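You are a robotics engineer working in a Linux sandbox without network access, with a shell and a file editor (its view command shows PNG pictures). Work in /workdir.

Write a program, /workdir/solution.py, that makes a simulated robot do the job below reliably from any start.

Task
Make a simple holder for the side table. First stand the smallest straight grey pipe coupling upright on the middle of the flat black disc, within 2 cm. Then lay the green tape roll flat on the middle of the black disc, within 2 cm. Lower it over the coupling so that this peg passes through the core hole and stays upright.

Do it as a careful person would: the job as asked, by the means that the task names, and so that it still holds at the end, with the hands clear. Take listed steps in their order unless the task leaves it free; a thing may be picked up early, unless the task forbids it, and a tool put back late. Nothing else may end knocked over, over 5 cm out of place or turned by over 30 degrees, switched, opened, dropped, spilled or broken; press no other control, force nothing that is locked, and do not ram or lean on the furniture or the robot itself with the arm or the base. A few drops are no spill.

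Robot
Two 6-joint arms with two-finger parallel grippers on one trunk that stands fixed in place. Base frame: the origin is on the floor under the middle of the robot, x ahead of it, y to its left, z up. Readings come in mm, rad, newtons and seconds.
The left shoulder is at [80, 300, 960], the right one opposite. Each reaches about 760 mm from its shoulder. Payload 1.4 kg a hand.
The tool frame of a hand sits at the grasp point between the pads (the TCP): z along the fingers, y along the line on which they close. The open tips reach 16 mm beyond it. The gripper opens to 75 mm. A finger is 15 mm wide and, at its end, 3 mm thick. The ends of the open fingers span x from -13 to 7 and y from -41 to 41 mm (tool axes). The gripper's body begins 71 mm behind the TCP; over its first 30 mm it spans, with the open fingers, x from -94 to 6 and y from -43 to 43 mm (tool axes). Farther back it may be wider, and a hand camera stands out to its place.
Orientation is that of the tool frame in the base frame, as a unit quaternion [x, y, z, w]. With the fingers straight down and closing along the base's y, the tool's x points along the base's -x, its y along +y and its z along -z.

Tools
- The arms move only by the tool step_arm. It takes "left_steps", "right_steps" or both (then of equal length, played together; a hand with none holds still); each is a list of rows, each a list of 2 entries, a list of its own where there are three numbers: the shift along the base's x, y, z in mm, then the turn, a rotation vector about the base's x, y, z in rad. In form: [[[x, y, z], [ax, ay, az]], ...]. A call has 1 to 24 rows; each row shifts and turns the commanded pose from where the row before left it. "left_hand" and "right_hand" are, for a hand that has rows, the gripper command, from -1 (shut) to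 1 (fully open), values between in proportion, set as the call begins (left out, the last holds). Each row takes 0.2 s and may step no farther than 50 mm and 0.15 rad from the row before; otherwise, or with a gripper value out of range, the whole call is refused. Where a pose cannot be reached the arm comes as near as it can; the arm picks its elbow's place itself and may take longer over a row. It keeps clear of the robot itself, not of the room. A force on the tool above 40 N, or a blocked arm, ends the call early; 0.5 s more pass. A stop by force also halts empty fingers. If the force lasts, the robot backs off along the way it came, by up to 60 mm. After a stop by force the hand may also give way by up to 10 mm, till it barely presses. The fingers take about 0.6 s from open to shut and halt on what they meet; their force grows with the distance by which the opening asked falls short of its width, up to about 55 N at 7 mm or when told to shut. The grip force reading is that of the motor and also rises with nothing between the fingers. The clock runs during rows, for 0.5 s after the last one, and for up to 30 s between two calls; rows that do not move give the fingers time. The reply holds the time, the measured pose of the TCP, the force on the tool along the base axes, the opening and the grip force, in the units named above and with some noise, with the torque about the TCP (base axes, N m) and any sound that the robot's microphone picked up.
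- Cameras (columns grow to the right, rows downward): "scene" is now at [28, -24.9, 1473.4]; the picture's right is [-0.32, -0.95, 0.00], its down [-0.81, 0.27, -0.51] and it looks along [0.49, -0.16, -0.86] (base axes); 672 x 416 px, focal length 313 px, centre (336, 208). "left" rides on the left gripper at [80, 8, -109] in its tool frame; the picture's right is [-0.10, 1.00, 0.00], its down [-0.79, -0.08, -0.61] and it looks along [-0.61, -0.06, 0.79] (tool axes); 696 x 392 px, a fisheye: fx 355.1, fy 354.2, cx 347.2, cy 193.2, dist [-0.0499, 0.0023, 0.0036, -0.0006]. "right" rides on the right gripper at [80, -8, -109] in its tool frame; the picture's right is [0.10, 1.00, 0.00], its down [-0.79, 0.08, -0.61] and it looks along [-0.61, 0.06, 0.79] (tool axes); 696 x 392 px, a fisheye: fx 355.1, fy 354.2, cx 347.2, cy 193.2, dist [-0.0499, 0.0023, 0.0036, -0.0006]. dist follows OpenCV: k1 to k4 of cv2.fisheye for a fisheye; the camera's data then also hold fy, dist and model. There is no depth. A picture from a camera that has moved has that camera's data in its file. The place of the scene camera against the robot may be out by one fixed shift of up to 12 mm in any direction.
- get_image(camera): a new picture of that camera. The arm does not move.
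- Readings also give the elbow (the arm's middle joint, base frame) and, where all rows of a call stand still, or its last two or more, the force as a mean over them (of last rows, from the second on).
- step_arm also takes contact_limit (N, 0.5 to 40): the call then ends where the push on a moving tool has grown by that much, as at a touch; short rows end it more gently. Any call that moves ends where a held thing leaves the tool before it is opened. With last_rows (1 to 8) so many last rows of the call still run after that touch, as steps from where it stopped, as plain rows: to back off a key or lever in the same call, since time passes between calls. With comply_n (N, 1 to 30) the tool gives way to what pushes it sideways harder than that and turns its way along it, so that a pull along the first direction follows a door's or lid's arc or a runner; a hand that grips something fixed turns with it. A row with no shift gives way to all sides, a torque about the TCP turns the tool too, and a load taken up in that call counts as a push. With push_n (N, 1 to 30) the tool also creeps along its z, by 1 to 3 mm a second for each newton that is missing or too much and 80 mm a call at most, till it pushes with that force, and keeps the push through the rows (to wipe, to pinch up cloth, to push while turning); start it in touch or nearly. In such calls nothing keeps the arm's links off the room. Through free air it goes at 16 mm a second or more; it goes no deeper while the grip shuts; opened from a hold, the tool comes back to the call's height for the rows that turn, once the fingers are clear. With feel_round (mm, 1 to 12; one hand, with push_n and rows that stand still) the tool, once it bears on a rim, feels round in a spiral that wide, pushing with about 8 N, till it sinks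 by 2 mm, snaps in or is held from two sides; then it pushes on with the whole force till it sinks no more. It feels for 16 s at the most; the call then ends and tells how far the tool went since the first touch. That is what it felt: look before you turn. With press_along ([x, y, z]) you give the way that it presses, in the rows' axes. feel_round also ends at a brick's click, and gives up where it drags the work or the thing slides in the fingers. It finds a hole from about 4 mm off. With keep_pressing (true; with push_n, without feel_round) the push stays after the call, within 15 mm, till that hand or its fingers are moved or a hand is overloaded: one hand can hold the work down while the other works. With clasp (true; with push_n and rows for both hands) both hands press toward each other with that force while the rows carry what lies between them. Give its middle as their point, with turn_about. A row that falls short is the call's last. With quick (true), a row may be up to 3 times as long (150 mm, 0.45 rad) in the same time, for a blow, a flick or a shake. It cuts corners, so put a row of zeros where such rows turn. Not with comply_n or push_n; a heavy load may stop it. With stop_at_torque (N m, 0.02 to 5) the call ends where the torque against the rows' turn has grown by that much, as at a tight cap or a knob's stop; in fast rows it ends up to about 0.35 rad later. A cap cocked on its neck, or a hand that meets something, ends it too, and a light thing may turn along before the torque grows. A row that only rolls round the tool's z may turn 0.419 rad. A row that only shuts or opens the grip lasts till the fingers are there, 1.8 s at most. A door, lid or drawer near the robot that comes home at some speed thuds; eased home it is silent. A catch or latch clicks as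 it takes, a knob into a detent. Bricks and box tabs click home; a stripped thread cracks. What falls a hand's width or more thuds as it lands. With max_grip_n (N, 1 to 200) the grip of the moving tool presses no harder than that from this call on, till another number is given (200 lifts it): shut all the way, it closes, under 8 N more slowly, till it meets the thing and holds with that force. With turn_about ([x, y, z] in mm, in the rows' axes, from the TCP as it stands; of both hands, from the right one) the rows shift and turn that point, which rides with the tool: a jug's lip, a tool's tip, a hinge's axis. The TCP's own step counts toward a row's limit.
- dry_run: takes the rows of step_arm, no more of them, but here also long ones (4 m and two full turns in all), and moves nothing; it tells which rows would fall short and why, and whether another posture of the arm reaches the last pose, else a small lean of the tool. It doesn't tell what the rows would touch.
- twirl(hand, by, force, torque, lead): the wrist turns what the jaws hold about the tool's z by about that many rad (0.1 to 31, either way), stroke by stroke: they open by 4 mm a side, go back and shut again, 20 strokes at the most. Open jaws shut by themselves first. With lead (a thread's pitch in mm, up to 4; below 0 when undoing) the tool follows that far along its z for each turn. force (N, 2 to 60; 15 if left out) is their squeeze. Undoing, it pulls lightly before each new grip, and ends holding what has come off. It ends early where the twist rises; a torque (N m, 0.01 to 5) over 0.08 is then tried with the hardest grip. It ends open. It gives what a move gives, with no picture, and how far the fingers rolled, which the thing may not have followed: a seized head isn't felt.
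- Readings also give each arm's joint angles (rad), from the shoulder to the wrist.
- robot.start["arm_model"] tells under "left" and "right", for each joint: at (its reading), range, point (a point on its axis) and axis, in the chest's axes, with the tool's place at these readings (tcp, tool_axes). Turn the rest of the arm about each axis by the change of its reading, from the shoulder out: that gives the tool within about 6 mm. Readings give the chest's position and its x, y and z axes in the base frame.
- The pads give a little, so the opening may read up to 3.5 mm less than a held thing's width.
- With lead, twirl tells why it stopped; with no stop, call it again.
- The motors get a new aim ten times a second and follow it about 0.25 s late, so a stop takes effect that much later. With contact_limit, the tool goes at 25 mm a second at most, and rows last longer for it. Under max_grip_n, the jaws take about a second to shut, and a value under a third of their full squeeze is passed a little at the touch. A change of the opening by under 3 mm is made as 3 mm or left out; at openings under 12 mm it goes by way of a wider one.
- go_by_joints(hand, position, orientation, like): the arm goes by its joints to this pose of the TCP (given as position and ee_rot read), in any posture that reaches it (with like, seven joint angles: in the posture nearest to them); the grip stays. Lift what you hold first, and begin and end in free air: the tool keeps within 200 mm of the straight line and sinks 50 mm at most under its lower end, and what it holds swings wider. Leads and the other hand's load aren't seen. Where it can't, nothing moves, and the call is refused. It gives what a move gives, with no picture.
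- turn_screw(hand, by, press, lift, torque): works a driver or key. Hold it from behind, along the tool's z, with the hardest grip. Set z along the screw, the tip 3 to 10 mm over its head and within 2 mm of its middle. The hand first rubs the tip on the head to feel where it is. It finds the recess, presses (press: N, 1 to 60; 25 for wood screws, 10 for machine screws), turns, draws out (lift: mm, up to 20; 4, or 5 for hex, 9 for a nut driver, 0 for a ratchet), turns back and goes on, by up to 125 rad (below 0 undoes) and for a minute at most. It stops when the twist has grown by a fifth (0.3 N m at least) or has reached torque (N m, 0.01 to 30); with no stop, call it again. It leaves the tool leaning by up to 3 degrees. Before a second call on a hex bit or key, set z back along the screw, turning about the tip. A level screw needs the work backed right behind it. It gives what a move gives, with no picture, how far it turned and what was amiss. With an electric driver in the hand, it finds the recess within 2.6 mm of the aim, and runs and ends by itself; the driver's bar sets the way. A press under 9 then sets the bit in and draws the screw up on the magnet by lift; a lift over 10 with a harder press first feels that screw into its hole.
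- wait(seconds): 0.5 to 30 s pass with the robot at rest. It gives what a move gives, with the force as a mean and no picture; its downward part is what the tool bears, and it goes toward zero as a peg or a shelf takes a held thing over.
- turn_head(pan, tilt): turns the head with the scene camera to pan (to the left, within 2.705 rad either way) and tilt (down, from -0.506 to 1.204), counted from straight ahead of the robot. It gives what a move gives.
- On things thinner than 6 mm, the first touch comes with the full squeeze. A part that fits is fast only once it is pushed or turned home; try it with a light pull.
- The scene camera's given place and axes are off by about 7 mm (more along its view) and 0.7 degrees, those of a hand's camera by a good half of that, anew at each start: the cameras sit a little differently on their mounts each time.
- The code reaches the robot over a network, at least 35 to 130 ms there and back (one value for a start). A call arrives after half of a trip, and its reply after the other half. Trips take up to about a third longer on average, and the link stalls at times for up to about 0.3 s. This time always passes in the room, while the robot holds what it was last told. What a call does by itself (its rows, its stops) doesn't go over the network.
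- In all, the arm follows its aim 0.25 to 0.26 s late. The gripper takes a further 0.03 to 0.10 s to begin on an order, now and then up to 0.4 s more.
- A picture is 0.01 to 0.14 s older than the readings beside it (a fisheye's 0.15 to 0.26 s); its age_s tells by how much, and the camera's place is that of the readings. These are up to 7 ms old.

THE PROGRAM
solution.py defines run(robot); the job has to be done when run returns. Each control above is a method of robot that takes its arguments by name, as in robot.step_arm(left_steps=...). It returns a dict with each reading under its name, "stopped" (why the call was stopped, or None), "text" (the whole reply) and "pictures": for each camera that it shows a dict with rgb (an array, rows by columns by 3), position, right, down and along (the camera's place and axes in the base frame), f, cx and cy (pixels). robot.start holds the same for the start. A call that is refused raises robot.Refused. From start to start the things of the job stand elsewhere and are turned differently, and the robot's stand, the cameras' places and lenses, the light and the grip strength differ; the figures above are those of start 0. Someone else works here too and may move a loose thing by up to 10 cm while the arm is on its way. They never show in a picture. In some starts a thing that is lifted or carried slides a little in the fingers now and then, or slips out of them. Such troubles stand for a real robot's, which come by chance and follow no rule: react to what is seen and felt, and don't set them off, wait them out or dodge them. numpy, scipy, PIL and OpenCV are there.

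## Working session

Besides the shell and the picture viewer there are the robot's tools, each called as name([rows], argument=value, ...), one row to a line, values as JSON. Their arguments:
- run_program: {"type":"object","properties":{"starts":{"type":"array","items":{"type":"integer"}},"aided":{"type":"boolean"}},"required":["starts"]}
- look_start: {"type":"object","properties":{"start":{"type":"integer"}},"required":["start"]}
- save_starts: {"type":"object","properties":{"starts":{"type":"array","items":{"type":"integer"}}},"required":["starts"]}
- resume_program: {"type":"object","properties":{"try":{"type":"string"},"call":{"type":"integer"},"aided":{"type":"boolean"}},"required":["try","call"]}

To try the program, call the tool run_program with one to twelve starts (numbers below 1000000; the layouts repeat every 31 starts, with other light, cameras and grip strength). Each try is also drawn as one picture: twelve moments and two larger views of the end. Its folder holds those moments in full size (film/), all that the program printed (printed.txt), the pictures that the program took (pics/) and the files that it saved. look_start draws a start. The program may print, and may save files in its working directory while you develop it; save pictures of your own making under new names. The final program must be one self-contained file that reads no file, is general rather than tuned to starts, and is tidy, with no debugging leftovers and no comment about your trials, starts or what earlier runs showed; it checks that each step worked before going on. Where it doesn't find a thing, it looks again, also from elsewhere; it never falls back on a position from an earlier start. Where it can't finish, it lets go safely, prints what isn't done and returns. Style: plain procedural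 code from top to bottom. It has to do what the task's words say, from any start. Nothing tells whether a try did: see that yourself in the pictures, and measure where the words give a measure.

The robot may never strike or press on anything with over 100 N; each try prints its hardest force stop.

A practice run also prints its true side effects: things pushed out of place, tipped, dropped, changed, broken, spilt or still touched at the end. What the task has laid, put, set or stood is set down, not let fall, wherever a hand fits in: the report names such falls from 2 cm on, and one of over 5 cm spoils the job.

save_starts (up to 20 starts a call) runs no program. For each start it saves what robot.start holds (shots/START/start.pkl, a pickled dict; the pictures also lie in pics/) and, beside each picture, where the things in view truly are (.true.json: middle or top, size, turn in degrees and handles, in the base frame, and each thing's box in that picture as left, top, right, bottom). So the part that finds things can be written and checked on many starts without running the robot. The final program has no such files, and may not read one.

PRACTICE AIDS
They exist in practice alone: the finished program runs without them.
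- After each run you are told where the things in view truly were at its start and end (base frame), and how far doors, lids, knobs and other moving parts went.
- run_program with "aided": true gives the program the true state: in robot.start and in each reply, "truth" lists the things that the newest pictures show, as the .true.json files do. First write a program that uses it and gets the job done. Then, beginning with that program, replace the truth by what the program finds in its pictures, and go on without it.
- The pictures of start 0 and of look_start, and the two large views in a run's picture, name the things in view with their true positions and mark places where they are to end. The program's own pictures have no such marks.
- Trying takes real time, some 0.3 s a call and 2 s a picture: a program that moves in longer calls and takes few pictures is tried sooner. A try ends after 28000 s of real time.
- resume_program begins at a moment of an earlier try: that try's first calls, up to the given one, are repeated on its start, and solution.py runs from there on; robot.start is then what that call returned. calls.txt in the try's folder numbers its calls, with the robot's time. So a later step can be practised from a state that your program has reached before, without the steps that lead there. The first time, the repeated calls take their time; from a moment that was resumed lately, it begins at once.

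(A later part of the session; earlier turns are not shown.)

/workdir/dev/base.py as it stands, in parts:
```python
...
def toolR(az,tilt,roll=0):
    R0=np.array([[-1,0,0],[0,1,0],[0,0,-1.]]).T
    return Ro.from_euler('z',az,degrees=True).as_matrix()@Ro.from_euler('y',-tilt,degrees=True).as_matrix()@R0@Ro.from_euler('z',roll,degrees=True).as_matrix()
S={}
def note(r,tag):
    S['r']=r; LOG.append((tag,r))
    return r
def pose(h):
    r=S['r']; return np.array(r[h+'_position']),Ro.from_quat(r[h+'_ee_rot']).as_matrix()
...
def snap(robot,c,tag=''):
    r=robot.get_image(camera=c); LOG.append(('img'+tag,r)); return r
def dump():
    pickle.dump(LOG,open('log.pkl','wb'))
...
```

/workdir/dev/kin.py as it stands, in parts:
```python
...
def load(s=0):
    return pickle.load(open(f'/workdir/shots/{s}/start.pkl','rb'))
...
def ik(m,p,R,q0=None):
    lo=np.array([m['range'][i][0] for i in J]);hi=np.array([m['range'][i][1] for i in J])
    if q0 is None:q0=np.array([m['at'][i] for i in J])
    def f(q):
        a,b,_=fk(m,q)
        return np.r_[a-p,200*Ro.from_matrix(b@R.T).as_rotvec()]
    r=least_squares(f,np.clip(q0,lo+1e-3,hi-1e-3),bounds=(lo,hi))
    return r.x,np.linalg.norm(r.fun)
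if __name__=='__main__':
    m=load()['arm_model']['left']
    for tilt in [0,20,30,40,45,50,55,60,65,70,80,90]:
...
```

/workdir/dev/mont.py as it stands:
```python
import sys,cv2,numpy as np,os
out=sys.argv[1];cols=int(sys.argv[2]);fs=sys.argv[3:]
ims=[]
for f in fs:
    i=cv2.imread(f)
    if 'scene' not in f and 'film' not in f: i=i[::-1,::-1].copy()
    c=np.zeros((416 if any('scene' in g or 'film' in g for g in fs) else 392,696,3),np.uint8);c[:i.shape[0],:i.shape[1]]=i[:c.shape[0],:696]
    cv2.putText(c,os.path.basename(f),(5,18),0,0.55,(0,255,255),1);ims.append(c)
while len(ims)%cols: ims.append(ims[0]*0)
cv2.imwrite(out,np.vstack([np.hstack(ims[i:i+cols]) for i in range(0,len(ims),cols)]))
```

View /tmp/m.png

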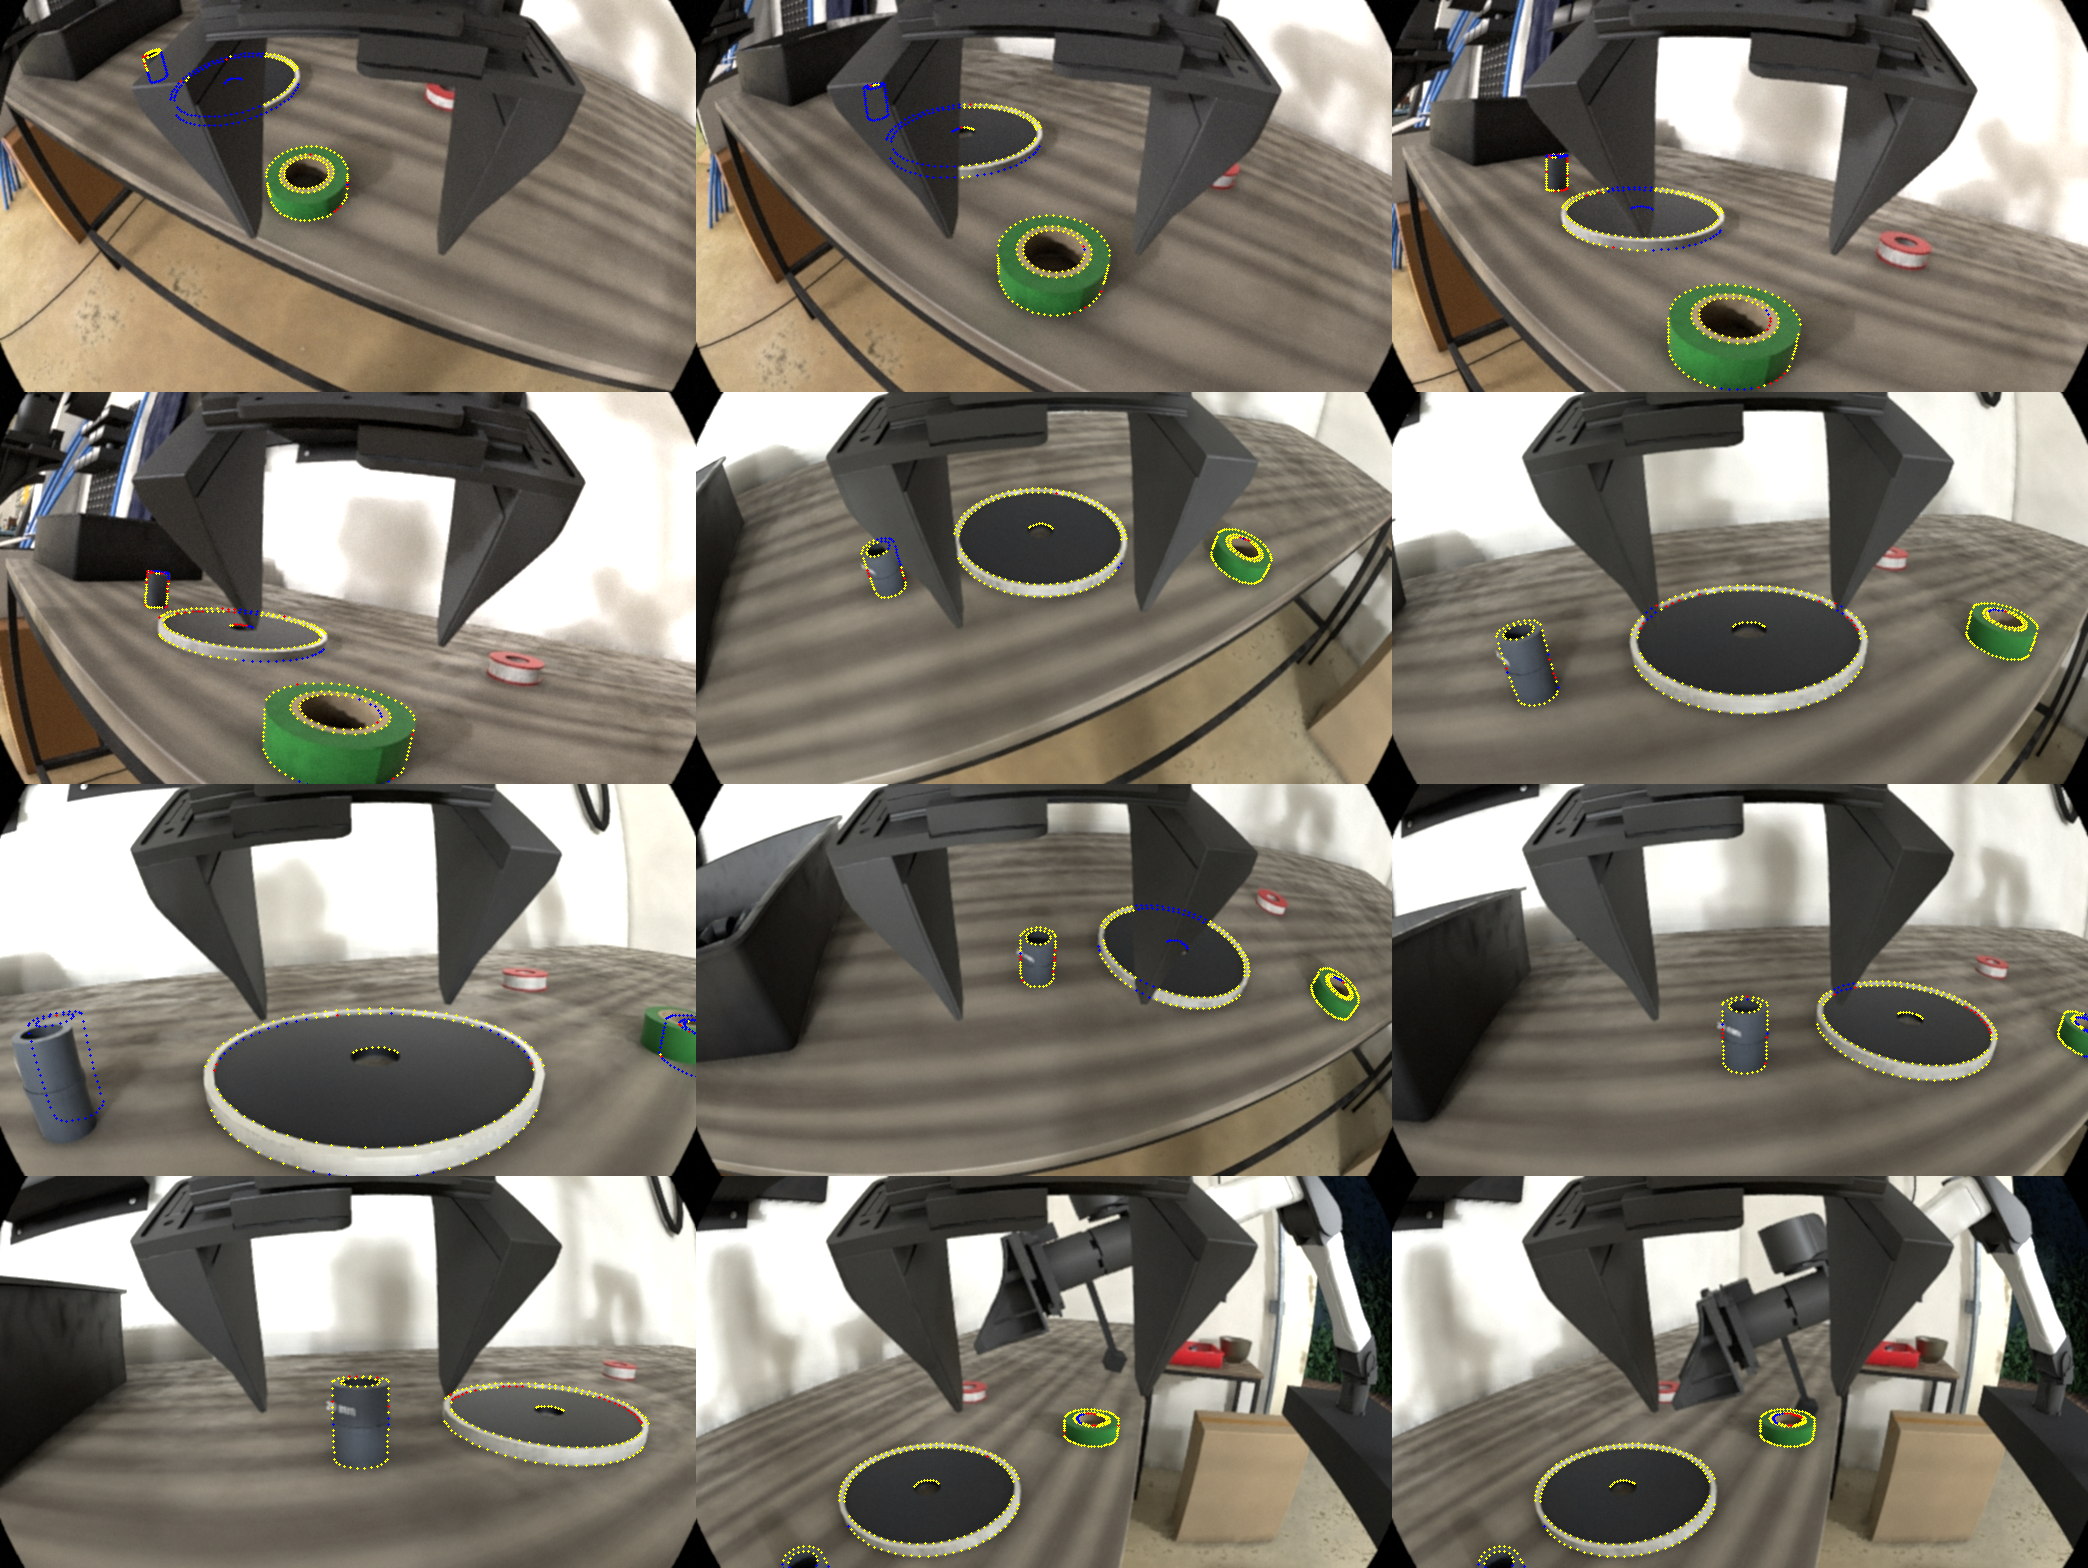

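```bash
cd /workdir; cat dev/base.py > solution.py; cat >> solution.py <<'E'
CMD={}
def step(robot,h,d,w=(0,0,0),n=1,rest=1,tag='s',**kw):
    d=np.array(d,float);w=np.array(w,float)
    rows=[[(d/n).tolist(),(w/n).tolist()]]*n+[[[0,0,0],[0,0,0]]]*rest
    r=robot.step_arm(**{h+'_steps':rows},**kw)
    CMD[h]=(CMD[h][0]+d,Ro.from_rotvec(w).as_matrix()@CMD[h][1])
    r=dict(r);r['cmd']=dict(CMD);r['h']=h
    return note(r,tag)
def goto(robot,h,p,R,**kw):
    d=np.array(p)-CMD[h][0]; w=Ro.from_matrix(R@CMD[h][1].T).as_rotvec()
    n=int(max(1,np.ceil(np.linalg.norm(d)/30),np.ceil(np.linalg.norm(w)/0.12)))
    return step(robot,h,d,w,n,2,'goto',**kw)
def run(robot):
    note(robot.start,'start')
    for h in('left','right'):
        CMD[h]=pose(h)
        p=pose(h)[0]; goto(robot,h,[p[0],p[1],990],pose(h)[1])
    for h,s in(('left',1),('right',-1)):
        goto(robot,h,[560,s*230,1040],toolR(-s*8,62))
        for g in (1,0.65,0.2,-0.28,-0.7,-1,1):
            step(robot,h,[0,0,0],rest=4,**{h+'_hand':g}); snap(robot,h,'finger')
    goto(robot,'left',[540,130,1010],toolR(-80,45))
    goto(robot,'right',[600,-20,1010],toolR(20,45)); snap(robot,'left','side')
    step(robot,'right',[0,0,0],rest=4,right_hand=-1); snap(robot,'left','side')
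    goto(robot,'right',[600,-20,1010],toolR(20,60)); snap(robot,'left','side')
    goto(robot,'left',[450,300,1010],toolR(0,30))
    h='right'
    for r,t in((690,56),(560,32)):
        goto(robot,h,[60+r,-300,960],toolR(0,t),right_hand=1)
        for d,n in(([0,0,-3],10),([1,0,0],5),([-1,0,0],10),([1,0,0],5),([0,1,0],7),([0,-1,0],14),([0,1,0],7),([0,0,3],8),([0,0,-3],8)):
            for _ in range(n): step(robot,h,d)
    for r in range(660,730,10):
        goto(robot,h,[60+r,-300,930],toolR(0,55)); print(r,S['r']['right_position'],S['r']['right_joint angles'],S['r']['stopped'])
    print(S['r']['text'])
    print(robot.dry_run(right_steps=[[[-60,0,0],[0,0,0]],[[20,0,0],[0,0,0]],[[20,0,0],[0,0,0]],[[60,0,0],[0,0,0]]]))
    goto(robot,h,[660,-300,980],toolR(0,55))
    print(S['r']['text'])
    r=robot.turn_head(pan=0,tilt=0.85); print(r['text'],r['pictures'].keys())
    snap(robot,'scene')
    dump()
E
```

```text
(no output)
```

run_program(starts=[2,4], aided=true)

```text
start 2: the program ran to its end; ended at 220 s after 201 calls; force stops 0; side effects: none; picture: runs/004_start2/film.png
truly, at the start (base frame, mm): pipe coupling middle [635.0, 209.0, 880.0], turned -144.0 degrees; reactor disc middle [646.0, 67.0, 863.0], turned -100.0 degrees; insulating tape middle [538.0, -100.0, 869.0], turned -35.0 degrees; thread tape middle [730.0, -167.0, 868.0], turned -180.0 degrees
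truly, at the end (base frame, mm): pipe coupling middle [635.0, 209.0, 880.0], turned -144.0 degrees; reactor disc middle [646.0, 67.0, 863.0], turned -100.0 degrees; insulating tape middle [538.0, -100.0, 869.0], turned -35.0 degrees; thread tape middle [730.0, -167.0, 868.0], turned -180.0 degrees; parts tray middle [720.0, 620.0, 915.0], turned -177.0 degrees; pipe elbow middle [786.0, 545.0, 883.0], turned -167.0 degrees
880.0], 'size': [28.0, 27.0, 39.0], 'yaw': -144.0, 'tilt': 0, 'foot_top_z': [860.0, 899.0]}, {'name': 'reactor disc', 'centre': [646.0, 67.0, 863.0], 'size': [150.0, 143.0, 6.0], 'yaw': -100.0, 'tilt': 0, 'foot_top_z': [860.0, 866.0]}, {'name': 'insulating tape', 'centre': [538.0, -100.0, 869.0], 'size': [62.0, 62.0, 19.0], 'yaw': -35.0, 'tilt': 0, 'foot_top_z': [860.0, 879.0]}, {'name': 'thread tape', 'centre': [730.0, -167.0, 868.0], 'size': [52.0, 49.0, 16.0], 'yaw': -180.0, 'tilt': 0, 'foot_top_z': [860.0, 876.0]}, {'name': 'parts tray', 'centre': [720.0, 620.0, 915.0], 'size': [300.0, 400.0, 110.0], 'yaw': -177.0, 'tilt': 0, 'foot_top_z': [860.0, 970.0]}, {'name': 'pipe elbow', 'centre': [786.0, 545.0, 883.0], 'size': [68.0, 68.0, 38.0], 'yaw': -167.0, 'tilt': 0, 'foot_top_z': [864.0, 902.0]}], 'pictures': {}}
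time: 218.4
left_position: [451.4, 299.6, 1010.6]
left_ee_rot: [0.001, 0.966, 0.0, 0.26]
left_contact_force: [0.2, 0.6, 0.6]
left_mean force: [0.71, 0.34, 0.05]
left_wrist_torque: [0.03, -0.01, -0.07]
left_grip_width: 75.0
left_gripper_force: 0.2
left_joint angles: [0.0, 0.143, 0.0, 1.592, 0.881, 1.571, -0.002]
left_elbow: [118.0, 299.9, 1220.9]
right_position: [624.6, -286.8, 985.9]
right_ee_rot: [-0.007, 0.881, 0.006, 0.473]
right_contact_force: [-10.2, -1.2, -2.7]
right_mean force: [-1.98, -0.4, -0.88]
right_wrist_torque: [0.01, -0.09, 0.05]
right_grip_width: 75.0
right_gripper_force: 0.0
right_joint angles: [0.024, 0.471, 0.0, 1.501, 0.185, 1.574, 0.007]
right_elbow: [200.0, -297.1, 1195.0]
right joints allow a turn about the tool's z of: [2.094, -2.094]
chest position: [-0.0, -0.0, 960.0]
chest axes: [[1.0, 0.0, 0.0], [0.0, 1.0, 0.0], [0.0, 0.0, 1.0]]
head pan, tilt: [-0.213, 0.867]
time: 219.7
left_position: [451.4, 299.6, 1010.6]
left_ee_rot: [0.001, 0.966, 0.0, 0.26]
left_contact_force: [-0.4, 0.3, 0.4]
left_wrist_torque: [0.0, -0.01, 0.01]
left_grip_width: 75.0
left_gripper_force: 0.0
left_joint angles: [0.0, 0.143, 0.0, 1.592, 0.881, 1.571, -0.002]
left_elbow: [118.0, 299.9, 1220.9]
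right_position: [622.2, -286.6, 982.4]
right_ee_rot: [-0.007, 0.885, 0.005, 0.466]
right_contact_force: [-9.1, -0.6, -2.8]
right_wrist_torque: [0.04, -0.09, 0.02]
right_grip_width: 75.0
right_gripper_force: 0.2
right_joint angles: [0.024, 0.471, 0.0, 1.501, 0.199, 1.574, 0.007]
right_elbow: [200.0, -297.1, 1195.0]
chest position: [-0.0, -0.0, 960.0]
chest axes: [[1.0, 0.0, 0.0], [0.0, 1.0, 0.0], [0.0, 0.0, 1.0]]
head pan, tilt: [0.002, 0.848] dict_keys([])

start 4: the program ran to its end; ended at 207 s after 201 calls; force stops 0; side effects: none; picture: runs/004_start4/film.png
truly, at the start (base frame, mm): pipe coupling middle [573.0, 306.0, 880.0], turned 147.0 degrees; reactor disc middle [674.0, 149.0, 863.0], turned 2.0 degrees; insulating tape middle [519.0, -66.0, 869.0], turned 144.0 degrees; thread tape middle [730.0, -179.0, 868.0], turned -180.0 degrees; parts tray middle [720.0, 570.0, 915.0], turned -177.0 degrees; pipe elbow middle [786.0, 495.0, 883.0], turned -167.0 degrees; pipe coupling middle [691.0, 629.0, 892.0], turned -176.0 degrees
truly, at the end (base frame, mm): pipe coupling middle [573.0, 306.0, 880.0], turned 147.0 degrees; reactor disc middle [674.0, 149.0, 863.0], turned 2.0 degrees; insulating tape middle [519.0, -66.0, 869.0], turned 144.0 degrees; thread tape middle [730.0, -179.0, 868.0], turned -180.0 degrees; parts tray middle [720.0, 570.0, 915.0], turned -177.0 degrees; pipe elbow middle [786.0, 495.0, 883.0], turned -167.0 degrees
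863.0], 'size': [150.0, 143.0, 6.0], 'yaw': 2.0, 'tilt': 0, 'foot_top_z': [860.0, 866.0]}, {'name': 'insulating tape', 'centre': [519.0, -66.0, 869.0], 'size': [62.0, 62.0, 19.0], 'yaw': 144.0, 'tilt': 0, 'foot_top_z': [860.0, 879.0]}, {'name': 'thread tape', 'centre': [730.0, -179.0, 868.0], 'size': [52.0, 49.0, 16.0], 'yaw': -180.0, 'tilt': 0, 'foot_top_z': [860.0, 876.0]}, {'name': 'parts tray', 'centre': [720.0, 570.0, 915.0], 'size': [300.0, 400.0, 110.0], 'yaw': -177.0, 'tilt': 0, 'foot_top_z': [860.0, 970.0]}, {'name': 'pipe elbow', 'centre': [786.0, 495.0, 883.0], 'size': [68.0, 68.0, 38.0], 'yaw': -167.0, 'tilt': 0, 'foot_top_z': [864.0, 902.0]}, {'name': 'pipe coupling', 'centre': [691.0, 629.0, 892.0], 'size': [40.0, 38.0, 56.0], 'yaw': -176.0, 'tilt': 0, 'foot_top_z': [864.0, 920.0]}], 'pictures': {}}
time: 205.3
left_position: [451.1, 299.9, 1010.1]
left_ee_rot: [0.001, 0.966, -0.002, 0.259]
left_contact_force: [0.3, 0.4, 0.6]
left_mean force: [0.38, -0.37, 0.13]
left_wrist_torque: [0.04, -0.03, -0.04]
left_grip_width: 75.0
left_gripper_force: 0.1
left_joint angles: [-0.002, 0.143, 0.0, 1.592, 0.883, 1.566, -0.003]
left_elbow: [118.0, 300.1, 1221.0]
right_position: [629.9, -289.6, 976.7]
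right_ee_rot: [-0.005, 0.888, 0.005, 0.46]
right_contact_force: [6.3, -0.4, 0.0]
right_mean force: [6.61, -0.27, 1.03]
right_wrist_torque: [0.01, 0.02, 0.01]
right_grip_width: 75.0
right_gripper_force: 0.1
right_joint angles: [0.019, 0.513, 0.0, 1.45, 0.222, 1.573, 0.005]
right_elbow: [210.0, -297.1, 1190.0]
right joints allow a turn about the tool's z of: [2.094, -2.094]
chest position: [0.1, -0.0, 959.8]
chest axes: [[1.0, 0.0, 0.0], [0.0, 1.0, 0.0], [0.0, 0.0, 1.0]]
head pan, tilt: [0.374, 0.983]
time: 206.6
left_position: [451.1, 299.9, 1010.1]
left_ee_rot: [0.001, 0.966, -0.002, 0.259]
left_contact_force: [0.6, -1.0, -1.2]
left_wrist_torque: [-0.03, -0.01, -0.01]
left_grip_width: 75.0
left_gripper_force: 0.0
left_joint angles: [-0.002, 0.143, 0.0, 1.592, 0.883, 1.566, -0.003]
left_elbow: [118.0, 300.1, 1221.0]
right_position: [629.9, -289.5, 976.6]
right_ee_rot: [-0.005, 0.888, 0.005, 0.459]
right_contact_force: [4.4, 0.2, 1.8]
right_wrist_torque: [0.04, 0.05, -0.02]
right_grip_width: 75.0
right_gripper_force: 0.1
right_joint angles: [0.019, 0.513, 0.0, 1.45, 0.222, 1.573, 0.005]
right_elbow: [210.0, -297.1, 1190.0]
chest position: [0.1, -0.0, 959.8]
chest axes: [[1.0, 0.0, 0.0], [0.0, 1.0, 0.0], [0.0, 0.0, 1.0]]
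head pan, tilt: [0.0, 0.85] dict_keys([])
```

```bash
cd /workdir; head -60 runs/004_start2/printed.txt | cut -c1-700 | grep -v '^left_\|^right_\|^chest' | head -14; cat > /tmp/d.py <<'E'
import sys; sys.path.insert(0,'/workdir/dev')
from kin import *
import matplotlib; matplotlib.use('Agg'); import matplotlib.pyplot as plt
fig,ax=plt.subplots(6,2,figsize=(18,14))
for c,s in enumerate((2,4)):
    L=pickle.load(open(f'/workdir/runs/004_start{s}/log.pkl','rb'));m=L[0][1]['arm_model']['right']
    Q=[];C=[];P=[];PC=[];F=[];q=None
    for tag,r in L:
        if tag=='s' and r['h']=='right' and r['time']>50:
            qm=np.array(r['right_joint angles'])[J];q,e=ik(m,*r['cmd']['right'],qm);Q.append(qm);C.append(q);P.append(r['right_position']);PC.append(r['cmd']['right'][0]);F.append(r['right_contact_force'])
    Q,C,P,PC=map(np.array,(Q,C,P,PC))
    for k,j in enumerate((0,1,2,3)): ax[k,c].plot(C[:,j]-Q[:,j],'.-');ax[k,c].grid();ax[k,c].twinx().plot(Q[:,j],'r')
    ax[4,c].plot(P-PC,'.-');ax[4,c].grid();ax[5,c].plot(F);ax[5,c].grid()
plt.tight_layout();plt.savefig('/tmp/m.png',dpi=90)
E
python3 /tmp/d.py
```

```text
660 [708.2, -286.1, 941.5] [0.021, 0.876, 0.0, 0.998, 0.295, 1.573, 0.007] None
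670 [718.2, -286.4, 937.2] [0.021, 0.941, 0.0, 0.895, 0.339, 1.573, 0.007] None
680 [730.7, -286.8, 941.7] [0.019, 1.018, 0.0, 0.74, 0.408, 1.573, 0.007] None
690 [740.3, -286.1, 936.9] [0.021, 1.124, 0.0, 0.545, 0.506, 1.573, 0.007] None
700 [744.2, -286.0, 926.1] [0.021, 1.25, 0.0, 0.323, 0.625, 1.573, 0.007] None
710 [749.0, -285.8, 930.5] [0.021, 1.271, 0.0, 0.283, 0.62, 1.573, 0.007] None
720 [747.7, -286.1, 926.0] [0.021, 1.269, 0.0, 0.295, 0.62, 1.573, 0.007] None
time: 216.3
right hand out of reach, approached as far as the arm can: row 1 (row 1: the arm is stretched; short by 10.0 mm and 0.0 rad)
right joints allow a turn about the tool's z of: [2.094, -2.094]
head pan, tilt: [-0.213, 0.867]
{'stopped': None, 'text': 'right hand would fall short: row 4 (row 4: the arm is stretched; short by 41.0 mm and 0.0 rad; no clear posture reaches the last pose from here; it does with the tool turned by [0.017, -0.524, 0.0] rad about the base axes)', 'right hand would fall short': 'row 4 (row 4: the arm is stretched; short by 41.0 mm and 0.0 rad; no clear posture reaches the last pose from here; it does with the tool turned by [0.017, -0.524, 0.0] rad about the base axes)', 'truth': [{'name': 'pipe coupling', 'centre': [635.0, 209.0, 880.0], 'size': [28.0, 27.0, 39.0], 'yaw': -144.0, 'tilt': 0, 'foot_top_z': [860.0, 899.0]}, {'name': 'reactor disc', 'centre': [646.0, 67.0, 863.0], 'size': [
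time: 218.4
right joints allow a turn about the tool's z of: [2.094, -2.094]Traceback (most recent call last):
  File "/tmp/d.py", line 3, in <module>
    import matplotlib; matplotlib.use('Agg'); import matplotlib.pyplot as plt
    ^^^^^^^^^^^^^^^^^
ModuleNotFoundError: No module named 'matplotlib'
```

```bash
cd /workdir; cat > /tmp/d.py <<'E'
import sys; sys.path.insert(0,'/workdir/dev')
from kin import *
np.set_printoptions(suppress=True,linewidth=200)
for c,s in enumerate((2,)):
    L=pickle.load(open(f'/workdir/runs/004_start{s}/log.pkl','rb'));m=L[0][1]['arm_model']['right']
    for tag,r in L:
        if tag=='goto': print('goto',r['h'],r['cmd'][r['h']][0],r[r['h']+'_position'],[l for l in r['text'].split('\n') if 'reach' in l or 'clear' in l])
        if tag=='s' and r['h']=='right' and r['time']>50:
            qm=np.array(r['right_joint angles'])[J];q,e=ik(m,*r['cmd']['right'],qm)
            print(r['cmd']['right'][0],np.round(np.array(r['right_position'])-r['cmd']['right'][0],1),np.round((q-qm)*1000).astype(int)[:5],(qm*1000).astype(int)[:4],r['right_contact_force'])
E
python3 /tmp/d.py | awk 'NR<125'
```

```text
goto left [399.2 300.3 990. ] [400.8, 300.0, 987.8] []
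goto right [ 393.8 -299.7  990. ] [392.7, -300.1, 986.9] []
goto left [ 560.  230. 1040.] [561.6, 231.6, 1037.0] []
goto right [ 560. -230. 1040.] [560.7, -230.6, 1038.2] []
goto left [ 540.  130. 1010.] [540.1, 132.2, 1011.2] []
goto right [ 600.  -20. 1010.] [596.6, -21.7, 986.6] []
goto right [ 600.  -20. 1010.] [598.0, -22.3, 997.0] []
goto left [ 450.  300. 1010.] [453.5, 298.3, 1009.4] []
goto right [ 750. -300.  960.] [737.2, -287.3, 945.8] ['right hand out of reach, approached as far as the arm can: row 11 (row 11: the arm is stretched; short by 17.0 mm and 0.017 rad)']
[ 750. -300.  957.] [-11.7  12.  -14.5] [-17  26 -69 -13  -3] [  17 1222  309  672] [5.5, 0.5, -3.0]
[ 750. -300.  954.] [-9.1 13.2 -2.6] [ -21   84 -158   51   -3] [  21 1169  398  606] [0.1, 0.1, 0.0]
[ 750. -300.  951.] [-10.2  13.5  -4.1] [ -21  115 -226   89   -3] [  21 1143  466  565] [-7.8, -0.6, -2.1]
[ 750. -300.  948.] [-10.5  13.5  -0.7] [ -21  134 -256  103   -3] [  21 1129  496  548] [-7.2, 0.1, -1.7]
[ 750. -300.  945.] [-10.4  13.    2.6] [ -19  146 -268  108   -3] [  19 1122  508  541] [-6.4, 0.3, -0.6]
[ 750. -300.  942.] [-9.6 13.2  4.1] [ -21  163 -305  138   -3] [  21 1110  545  508] [-6.2, -0.7, -1.2]
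[ 750. -300.  939.] [-9.4 13.1  7.9] [ -21  173 -315  144   -3] [  21 1105  555  499] [-2.4, -0.2, 0.2]
[ 750. -300.  936.] [-9.7 13.1  8.4] [ -19  189 -346  164   -3] [  19 1094  586  476] [0.6, -0.5, 0.5]
[ 750. -300.  933.] [-9.4 13.3  9.5] [ -21  159 -280  129   -3] [  21 1091  599  466] [0.8, -0.5, 0.9]
[ 750. -300.  930.] [-9.8 13.1  8.3] [ -21  139 -247  113   -3] [  21 1087  625  447] [-0.3, -0.3, 0.5]
[ 751. -300.  930.] [-10.4  13.3   8.3] [ -21  172 -311  145   -3] [  21 1091  616  452] [-5.3, -0.2, 0.0]
[ 752. -300.  930.] [-9.7 13.5  9.1] [ -21  188 -345  163   -3] [  21 1107  585  464] [-3.6, 0.0, -0.3]
[ 753. -300.  930.] [-9.4 13.5  9.2] [ -21  177 -322  151   -3] [  21 1119  562  473] [-4.9, 0.3, 0.3]
[ 754. -300.  930.] [-10.4  13.5   9.2] [ -21  179 -322  147   -3] [  21 1119  562  473] [-4.6, 0.5, -0.8]
[ 755. -300.  930.] [-9.1 12.7  8.9] [ -19  154 -273  121   -3] [  19 1145  513  496] [-11.7, 0.4, -1.5]
[ 754. -300.  930.] [-8.6 13.5  8.1] [ -21  165 -298  138   -3] [  21 1133  538  482] [-0.5, 0.1, 0.7]
[ 753. -300.  930.] [-9.  13.5  5. ] [ -21  172 -324  155   -3] [  21 1124  564  469] [1.9, -0.2, 1.2]
[ 752. -300.  930.] [-9.7 13.4 -1. ] [ -21  180 -359  175   -3] [  21 1115  599  452] [2.2, -0.3, -0.7]
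[ 751. -300.  930.] [-8.7 13.4 -1. ] [ -21  148 -294  145   -3] [  21 1115  599  452] [1.4, 0.0, 0.1]
[ 750. -300.  930.] [-9.6 13.1 -5. ] [ -19  119 -249  120   -3] [  19 1107  627  440] [7.4, -0.1, -0.5]
[ 749. -300.  930.] [-9.8 13.5 -6.3] [ -21  102 -217  100   -3] [  21 1101  641  436] [7.1, 0.8, 0.4]
[ 748. -300.  930.] [-10.3  13.5  -8. ] [ -21   92 -200   92   -3] [  21 1093  661  426] [10.5, -0.2, 0.6]
[ 747. -300.  930.] [-10.3  13.   -7.8] [ -19   85 -182   82   -3] [  19 1084  675  421] [8.3, -0.1, -0.1]
[ 746. -300.  930.] [-10.1  13.7  -8.3] [ -21   78 -172   77   -3] [  21 1077  693  412] [8.0, 0.1, 0.5]
[ 745. -300.  930.] [-9.8 12.6 -8.3] [ -19   72 -157   68   -3] [  19 1070  703  408] [7.4, 0.9, 0.2]
[ 746. -300.  930.] [-10.6  13.   -8.3] [ -21   82 -179   79   -3] [  21 1073  700  410] [2.2, 0.3, 0.3]
[ 747. -300.  930.] [-11.4  13.1  -8.1] [ -21   94 -203   91   -3] [  21 1075  696  412] [-1.5, -0.4, -1.3]
[ 748. -300.  930.] [-10.6  12.9  -2.5] [ -19  106 -211   96   -3] [  19 1079  672  422] [-3.1, 0.1, -0.4]
[ 749. -300.  930.] [-10.6  13.1  -0.5] [ -19  121 -237  110   -3] [  19 1082  661  426] [-6.3, 0.0, -1.3]
[ 750. -300.  930.] [-10.3  13.5   4.2] [ -21  139 -259  124   -3] [  21 1087  637  436] [-5.0, -0.3, -0.7]
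[ 750. -299.  930.] [-9.5 13.3  6.7] [ -21  137 -249  117   -4] [  23 1089  627  443] [3.8, 1.0, 1.0]
[ 750. -298.  930.] [-9.6 12.4  6.4] [ -20  138 -249  117   -1] [  23 1089  627  443] [-3.2, -0.4, -0.4]
[ 750. -297.  930.] [-9.5 11.7  6.3] [ -18  136 -247  117   -1] [  23 1091  625  443] [-6.0, 0.0, 0.2]
[ 750. -296.  930.] [-9.5 11.9  6.5] [ -17  136 -246  115    0] [  24 1091  623  445] [-6.7, -1.0, -1.3]
[ 750. -295.  930.] [-9.2 11.9  6.3] [ -17  136 -246  115    2] [  26 1091  623  445] [-6.7, -0.1, -1.1]
[ 750. -294.  930.] [-9.3 12.4  6.2] [ -18  136 -245  115    1] [  28 1091  621  445] [-6.4, -0.5, -0.7]
[ 750. -293.  930.] [-9.3 11.5  6.2] [ -16  137 -247  116    3] [  28 1091  623  445] [-6.3, -0.6, -1.4]
[ 750. -294.  930.] [-9.3 12.6  6.3] [ -18  136 -247  115    1] [  28 1091  623  445] [-5.6, -0.2, -1.5]
[ 750. -295.  930.] [-9.4 13.5  6.2] [ -19  136 -248  117    0] [  28 1091  625  443] [-5.3, -0.8, 0.3]
[ 750. -296.  930.] [-9.5 13.7  6.4] [ -21  138 -248  117   -2] [  28 1089  625  443] [-3.5, 0.0, 0.5]
[ 750. -297.  930.] [-9.6 14.2  6.4] [ -21  138 -250  118   -3] [  26 1089  628  442] [-2.6, 0.8, 0.6]
[ 750. -298.  930.] [-9.4 14.3  6.3] [ -21  138 -250  118   -5] [  24 1089  628  442] [-0.6, 0.4, 0.2]
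[ 750. -299.  930.] [-9.3 15.8  6.6] [ -24  137 -249  118   -6] [  26 1089  627  442] [6.0, 0.4, 0.7]
[ 750. -300.  930.] [-9.2 14.9  6.4] [ -23  135 -247  117   -5] [  23 1091  625  443] [-4.0, 0.7, 0.5]
[ 750. -301.  930.] [-9.1 15.4  6.4] [ -25  135 -245  115   -7] [  23 1091  623  445] [-5.9, 0.4, -0.7]
[ 750. -302.  930.] [-9.3 16.2  6.5] [ -26  134 -242  113   -8] [  23 1093  620  447] [-6.5, 0.6, -0.9]
[ 750. -303.  930.] [-9.2 15.7  6.5] [ -24  134 -243  115  -10] [  19 1093  621  445] [-4.5, 0.2, 0.0]
[ 750. -304.  930.] [-9.1 15.   6.3] [ -24  134 -243  115   -9] [  17 1093  620  445] [-6.0, 1.0, -1.3]
[ 750. -305.  930.] [-9.4 15.6  6.2] [ -25  138 -251  118  -11] [  16 1089  628  442] [0.3, 0.8, 0.6]
[ 750. -306.  930.] [-9.1 15.7  6.8] [ -24  138 -251  119  -11] [  14 1089  627  442] [8.1, 0.9, 1.1]
[ 750. -307.  930.] [-9.2 16.7  6.3] [ -26  139 -251  119  -12] [  14 1089  627  442] [-0.1, 1.0, 0.3]
[ 750. -306.  930.] [-9.2 15.7  6.3] [ -24  138 -251  119  -11] [  14 1089  627  442] [-0.3, 0.0, 0.3]
[ 750. -305.  930.] [-9.2 14.8  6.6] [ -23  138 -248  117  -10] [  14 1089  625  443] [0.3, 0.1, 0.7]
[ 750. -304.  930.] [-9.2 14.5  6.5] [ -23  136 -246  115   -8] [  16 1091  623  445] [-1.4, 0.3, 0.6]
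[ 750. -303.  930.] [-9.2 14.1  6.5] [ -22  136 -243  115   -7] [  17 1091  621  445] [-2.7, -0.1, -0.1]
[ 750. -302.  930.] [-9.2 13.5  6.5] [ -20  136 -243  115   -5] [  17 1091  621  445] [-2.4, -0.2, 0.6]
[ 750. -301.  930.] [-9.4 12.6  6.5] [ -19  135 -243  115   -4] [  17 1091  621  445] [-2.7, 0.0, 0.3]
[ 750. -300.  930.] [-9.2 12.4  6.5] [ -19  133 -242  113   -3] [  19 1093  620  447] [-4.4, -0.1, -0.2]
[ 750. -300.  933.] [-9.4 12.   3.8] [ -17  156 -294  143   -2] [  17 1094  613  452] [3.3, 0.3, 0.7]
[ 750. -300.  936.] [-9.2 12.3  2.9] [ -17  183 -355  174   -3] [  17 1100  595  466] [-5.0, -0.8, -1.3]
[ 750. -300.  939.] [-8.6 12.3  3.2] [ -19  173 -332  163   -3] [  19 1105  572  480] [-5.0, -0.8, -0.8]
[ 750. -300.  942.] [-9.4 12.3  1.7] [ -19  163 -313  147   -3] [  19 1110  553  499] [-4.8, 0.4, -1.0]
[ 750. -300.  945.] [-9.  12.8  2. ] [ -19  147 -282  129   -3] [  19 1121  522  520] [-2.2, -0.6, -1.1]
[ 750. -300.  948.] [-8.5 12.8  2.5] [ -19  132 -247  106   -3] [  19 1131  487  545] [0.5, -0.5, 0.1]
[ 750. -300.  951.] [-9.2 12.7 -1.2] [ -19  125 -245  104   -3] [  19 1133  485  550] [0.3, -0.9, 0.4]
[ 750. -300.  954.] [-8.4 12.6 -0.6] [ -19  103 -195   79   -3] [  19 1150  435  578] [3.8, 0.6, 1.4]
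[ 750. -300.  951.] [-9.8 12.7 -2.5] [ -19  120 -235   95   -3] [  19 1138  475  559] [-1.3, -0.8, -0.7]
[ 750. -300.  948.] [-10.   12.4  -1.2] [ -19  134 -259  108   -3] [  19 1129  499  543] [-1.5, 0.7, -1.6]
[ 750. -300.  945.] [-10.3  12.4  -0.4] [ -19  149 -291  127   -3] [  19 1119  531  522] [-1.6, 0.2, -0.7]
[ 750. -300.  942.] [-9.8 12.8  3.4] [ -19  159 -301  133   -3] [  19 1114  541  513] [0.0, 0.0, 0.0]
[ 750. -300.  939.] [-9.  12.7  5.5] [ -19  175 -327  156   -3] [  19 1103  567  487] [1.6, -0.4, 1.6]
[ 750. -300.  936.] [-9.  12.8  7.8] [ -19  180 -332  157   -3] [  19 1103  572  483] [2.4, -0.5, 2.4]
[ 750. -300.  933.] [-10.   13.    3.8] [ -19  154 -288  134   -3] [  19 1096  607  461] [-1.3, 0.5, 0.4]
[ 750. -300.  930.] [-8.9 12.8  7.7] [ -19  132 -235  108   -3] [  19 1094  613  452] [0.6, 1.4, -0.2]
goto right [ 620. -300.  960.] [612.4, -289.3, 956.3] []
[ 620. -300.  957.] [-9.  11.5 -3.3] [ -21   62 -122   57    0] [ 21 822 822 942] [7.6, -0.3, 0.8]
[ 620. -300.  954.] [-10.1  11.9  -4.6] [ -21   60 -121   50    0] [ 21 819 843 932] [7.2, -0.4, 0.9]
[ 620. -300.  951.] [-9.5 11.9 -2.3] [ -21   55 -105   41    0] [ 21 819 848 925] [6.1, -1.0, 0.8]
[ 620. -300.  948.] [-9.8 12.  -3.9] [ -21   55 -111   46    0] [ 21 815 874 904] [7.3, 0.1, 2.3]
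[ 620. -300.  945.] [-10.   12.   -4.2] [ -21   54 -110   45    0] [ 21 812 892 890] [7.6, -0.4, 0.9]
[ 620. -300.  942.] [-9.3 12.1 -2.4] [-21  52 -99  41   0] [ 21 810 899 880] [6.4, 0.2, 2.5]
[ 620. -300.  939.] [-9.6 11.9 -2.5] [-21  50 -98  39   0] [ 21 810 915 867] [7.0, 0.9, 1.4]
[ 620. -300.  936.] [-9.9 11.9 -3.9] [ -21   51 -101   42    0] [ 21 806 935 850] [6.9, -0.1, 1.5]
[ 620. -300.  933.] [-9.8 12.  -3.8] [-21  49 -98  40   0] [ 21 806 948 838] [7.4, -0.6, 1.0]
[ 620. -300.  930.] [-10.4  11.9  -3.5] [-21  48 -97  38   0] [ 21 805 962 827] [3.9, 0.3, 0.7]
[ 621. -300.  930.] [-11.3  11.8  -3.5] [ -21   54 -106   43    0] [ 21 805 960 827] [1.3, -0.5, -0.6]
[ 622. -300.  930.] [-12.3  11.8  -3.4] [ -21   61 -118   48    0] [ 21 805 960 827] [2.5, -0.2, -0.4]
[ 623. -300.  930.] [-12.2  12.4  -2.1] [ -23   67 -125   52    0] [ 23 806 955 829] [-3.6, -1.0, -1.8]
[ 624. -300.  930.] [-11.7  12.1   0.3] [ -21   73 -129   55    0] [ 21 806 946 831] [-4.5, -0.9, -2.2]
[ 625. -300.  930.] [-10.8  12.2   3. ] [ -23   78 -130   59    0] [ 23 808 935 833] [-13.7, -0.3, -3.9]
[ 624. -300.  930.] [-9.5 11.8  3.6] [ -21   71 -118   55    0] [ 21 808 935 831] [-4.0, -0.5, -1.0]
[ 623. -300.  930.] [-8.6 12.3  3.6] [ -21   67 -107   50    0] [ 21 806 937 831] [0.4, 1.1, 0.6]
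[ 622. -300.  930.] [-8.7 12.3  1.9] [ -21   61 -102   46    0] [ 21 805 944 829] [3.4, -0.2, 1.0]
[ 621. -300.  930.] [-9.9 11.9 -1.4] [ -21   54 -102   44    0] [ 21 805 956 826] [5.9, -0.4, 2.0]
[ 620. -300.  930.] [-10.3  11.8  -3.4] [ -21   52 -102   43    0] [ 21 801 967 822] [6.8, 0.6, 1.6]
[ 619. -300.  930.] [-10.4  12.1  -4.3] [ -23   50 -102   43    0] [ 23 796 979 817] [6.3, 0.0, 1.1]
[ 618. -300.  930.] [-10.3  12.1  -4.7] [-21  46 -96  40   0] [ 21 794 984 815] [6.8, -0.5, 1.0]
[ 617. -300.  930.] [-10.6  12.2  -4.8] [-21  49 -99  40   0] [ 21 785 998 810] [5.3, 0.1, 0.2]
[ 616. -300.  930.] [-9.6 12.2 -4.7] [-21  43 -88  35   0] [ 21 785 998 810] [5.2, -0.4, 1.6]
[ 615. -300.  930.] [-10.3  12.6  -3.9] [-23  45 -90  36   0] [  23  777 1010  805] [10.9, -0.1, 2.1]
[ 616. -300.  930.] [-11.3  12.4  -4.1] [ -23   51 -101   40    0] [  23  777 1010  805] [4.3, -0.6, -0.2]
[ 617. -300.  930.] [-12.1  12.3  -4. ] [ -23   56 -110   44    0] [  23  778 1008  806] [-0.8, -0.2, -1.5]
[ 618. -300.  930.] [-13.1  12.3  -3.9] [ -23   62 -121   49    0] [  23  778 1008  806] [0.1, 0.0, -1.5]
[ 619. -300.  930.] [-11.   12.5   0.2] [ -23   66 -116   52    0] [ 23 780 993 808] [-3.7, -0.7, -1.9]
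[ 620. -300.  930.] [-10.5  12.5   2.8] [ -23   73 -119   55    0] [ 23 780 984 810] [-5.2, 0.2, -0.9]
[ 620. -299.  930.] [-10.5  11.7   2.9] [ -21   73 -119   55    1] [ 23 780 984 810] [-4.8, -0.8, -2.3]
[ 620. -298.  930.] [-10.6  11.9   3.2] [ -20   73 -118   53    2] [ 24 780 983 812] [-5.0, -0.7, -0.4]
[ 620. -297.  930.] [-10.4  11.6   3.4] [ -20   73 -118   53    3] [ 26 780 983 812] [-6.1, -1.5, -1.7]
[ 620. -296.  930.] [-10.6  11.2   3.4] [ -20   73 -118   53    4] [ 28 780 983 812] [-6.4, -1.0, -2.3]
[ 620. -295.  930.] [-10.1  11.9   3.3] [ -20   73 -116   53    5] [ 30 780 981 812] [-6.5, -0.4, -1.4]
[ 620. -294.  930.] [-10.2  12.1   3.5] [ -19   73 -116   53    6] [ 31 780 981 812] [-6.4, -0.5, -0.8]
[ 620. -293.  930.] [-10.2  12.6   3.5] [ -21   71 -116   53    5] [ 35 782 981 812] [-6.2, -0.5, -2.1]
[ 620. -294.  930.] [-10.2  13.3   3.5] [ -23   73 -118   55    6] [ 35 780 983 810] [-3.2, -0.2, -0.5]
[ 620. -295.  930.] [-9.9 13.8  4.7] [ -23   73 -112   52    5] [ 33 780 977 813] [-3.7, 0.1, 0.2]
[ 620. -296.  930.] [-10.   14.3   4.7] [ -23   71 -111   52    4] [ 31 782 976 813] [-5.9, -0.1, -1.9]
```

```bash
cd /workdir/runs/004_start4/pics; ls *.png | tr '\n' ' '; python3 /workdir/dev/mont.py /tmp/m.png 3 $(ls *_left.png | sed -n '2p;3p;5p;7p;9p;11p') $(ls *_right.png | sed -n '2p;3p;5p')
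```

```text
000_left.png 000_right.png 000_scene.png 006_left.png 008_left.png 011_left.png 013_left.png 015_left.png 018_left.png 020_left.png 024_right.png 026_right.png 029_right.png 031_right.png 033_right.png 036_right.png 038_right.png 042_left.png 044_left.png 047_left.png 231_scene.png 
```

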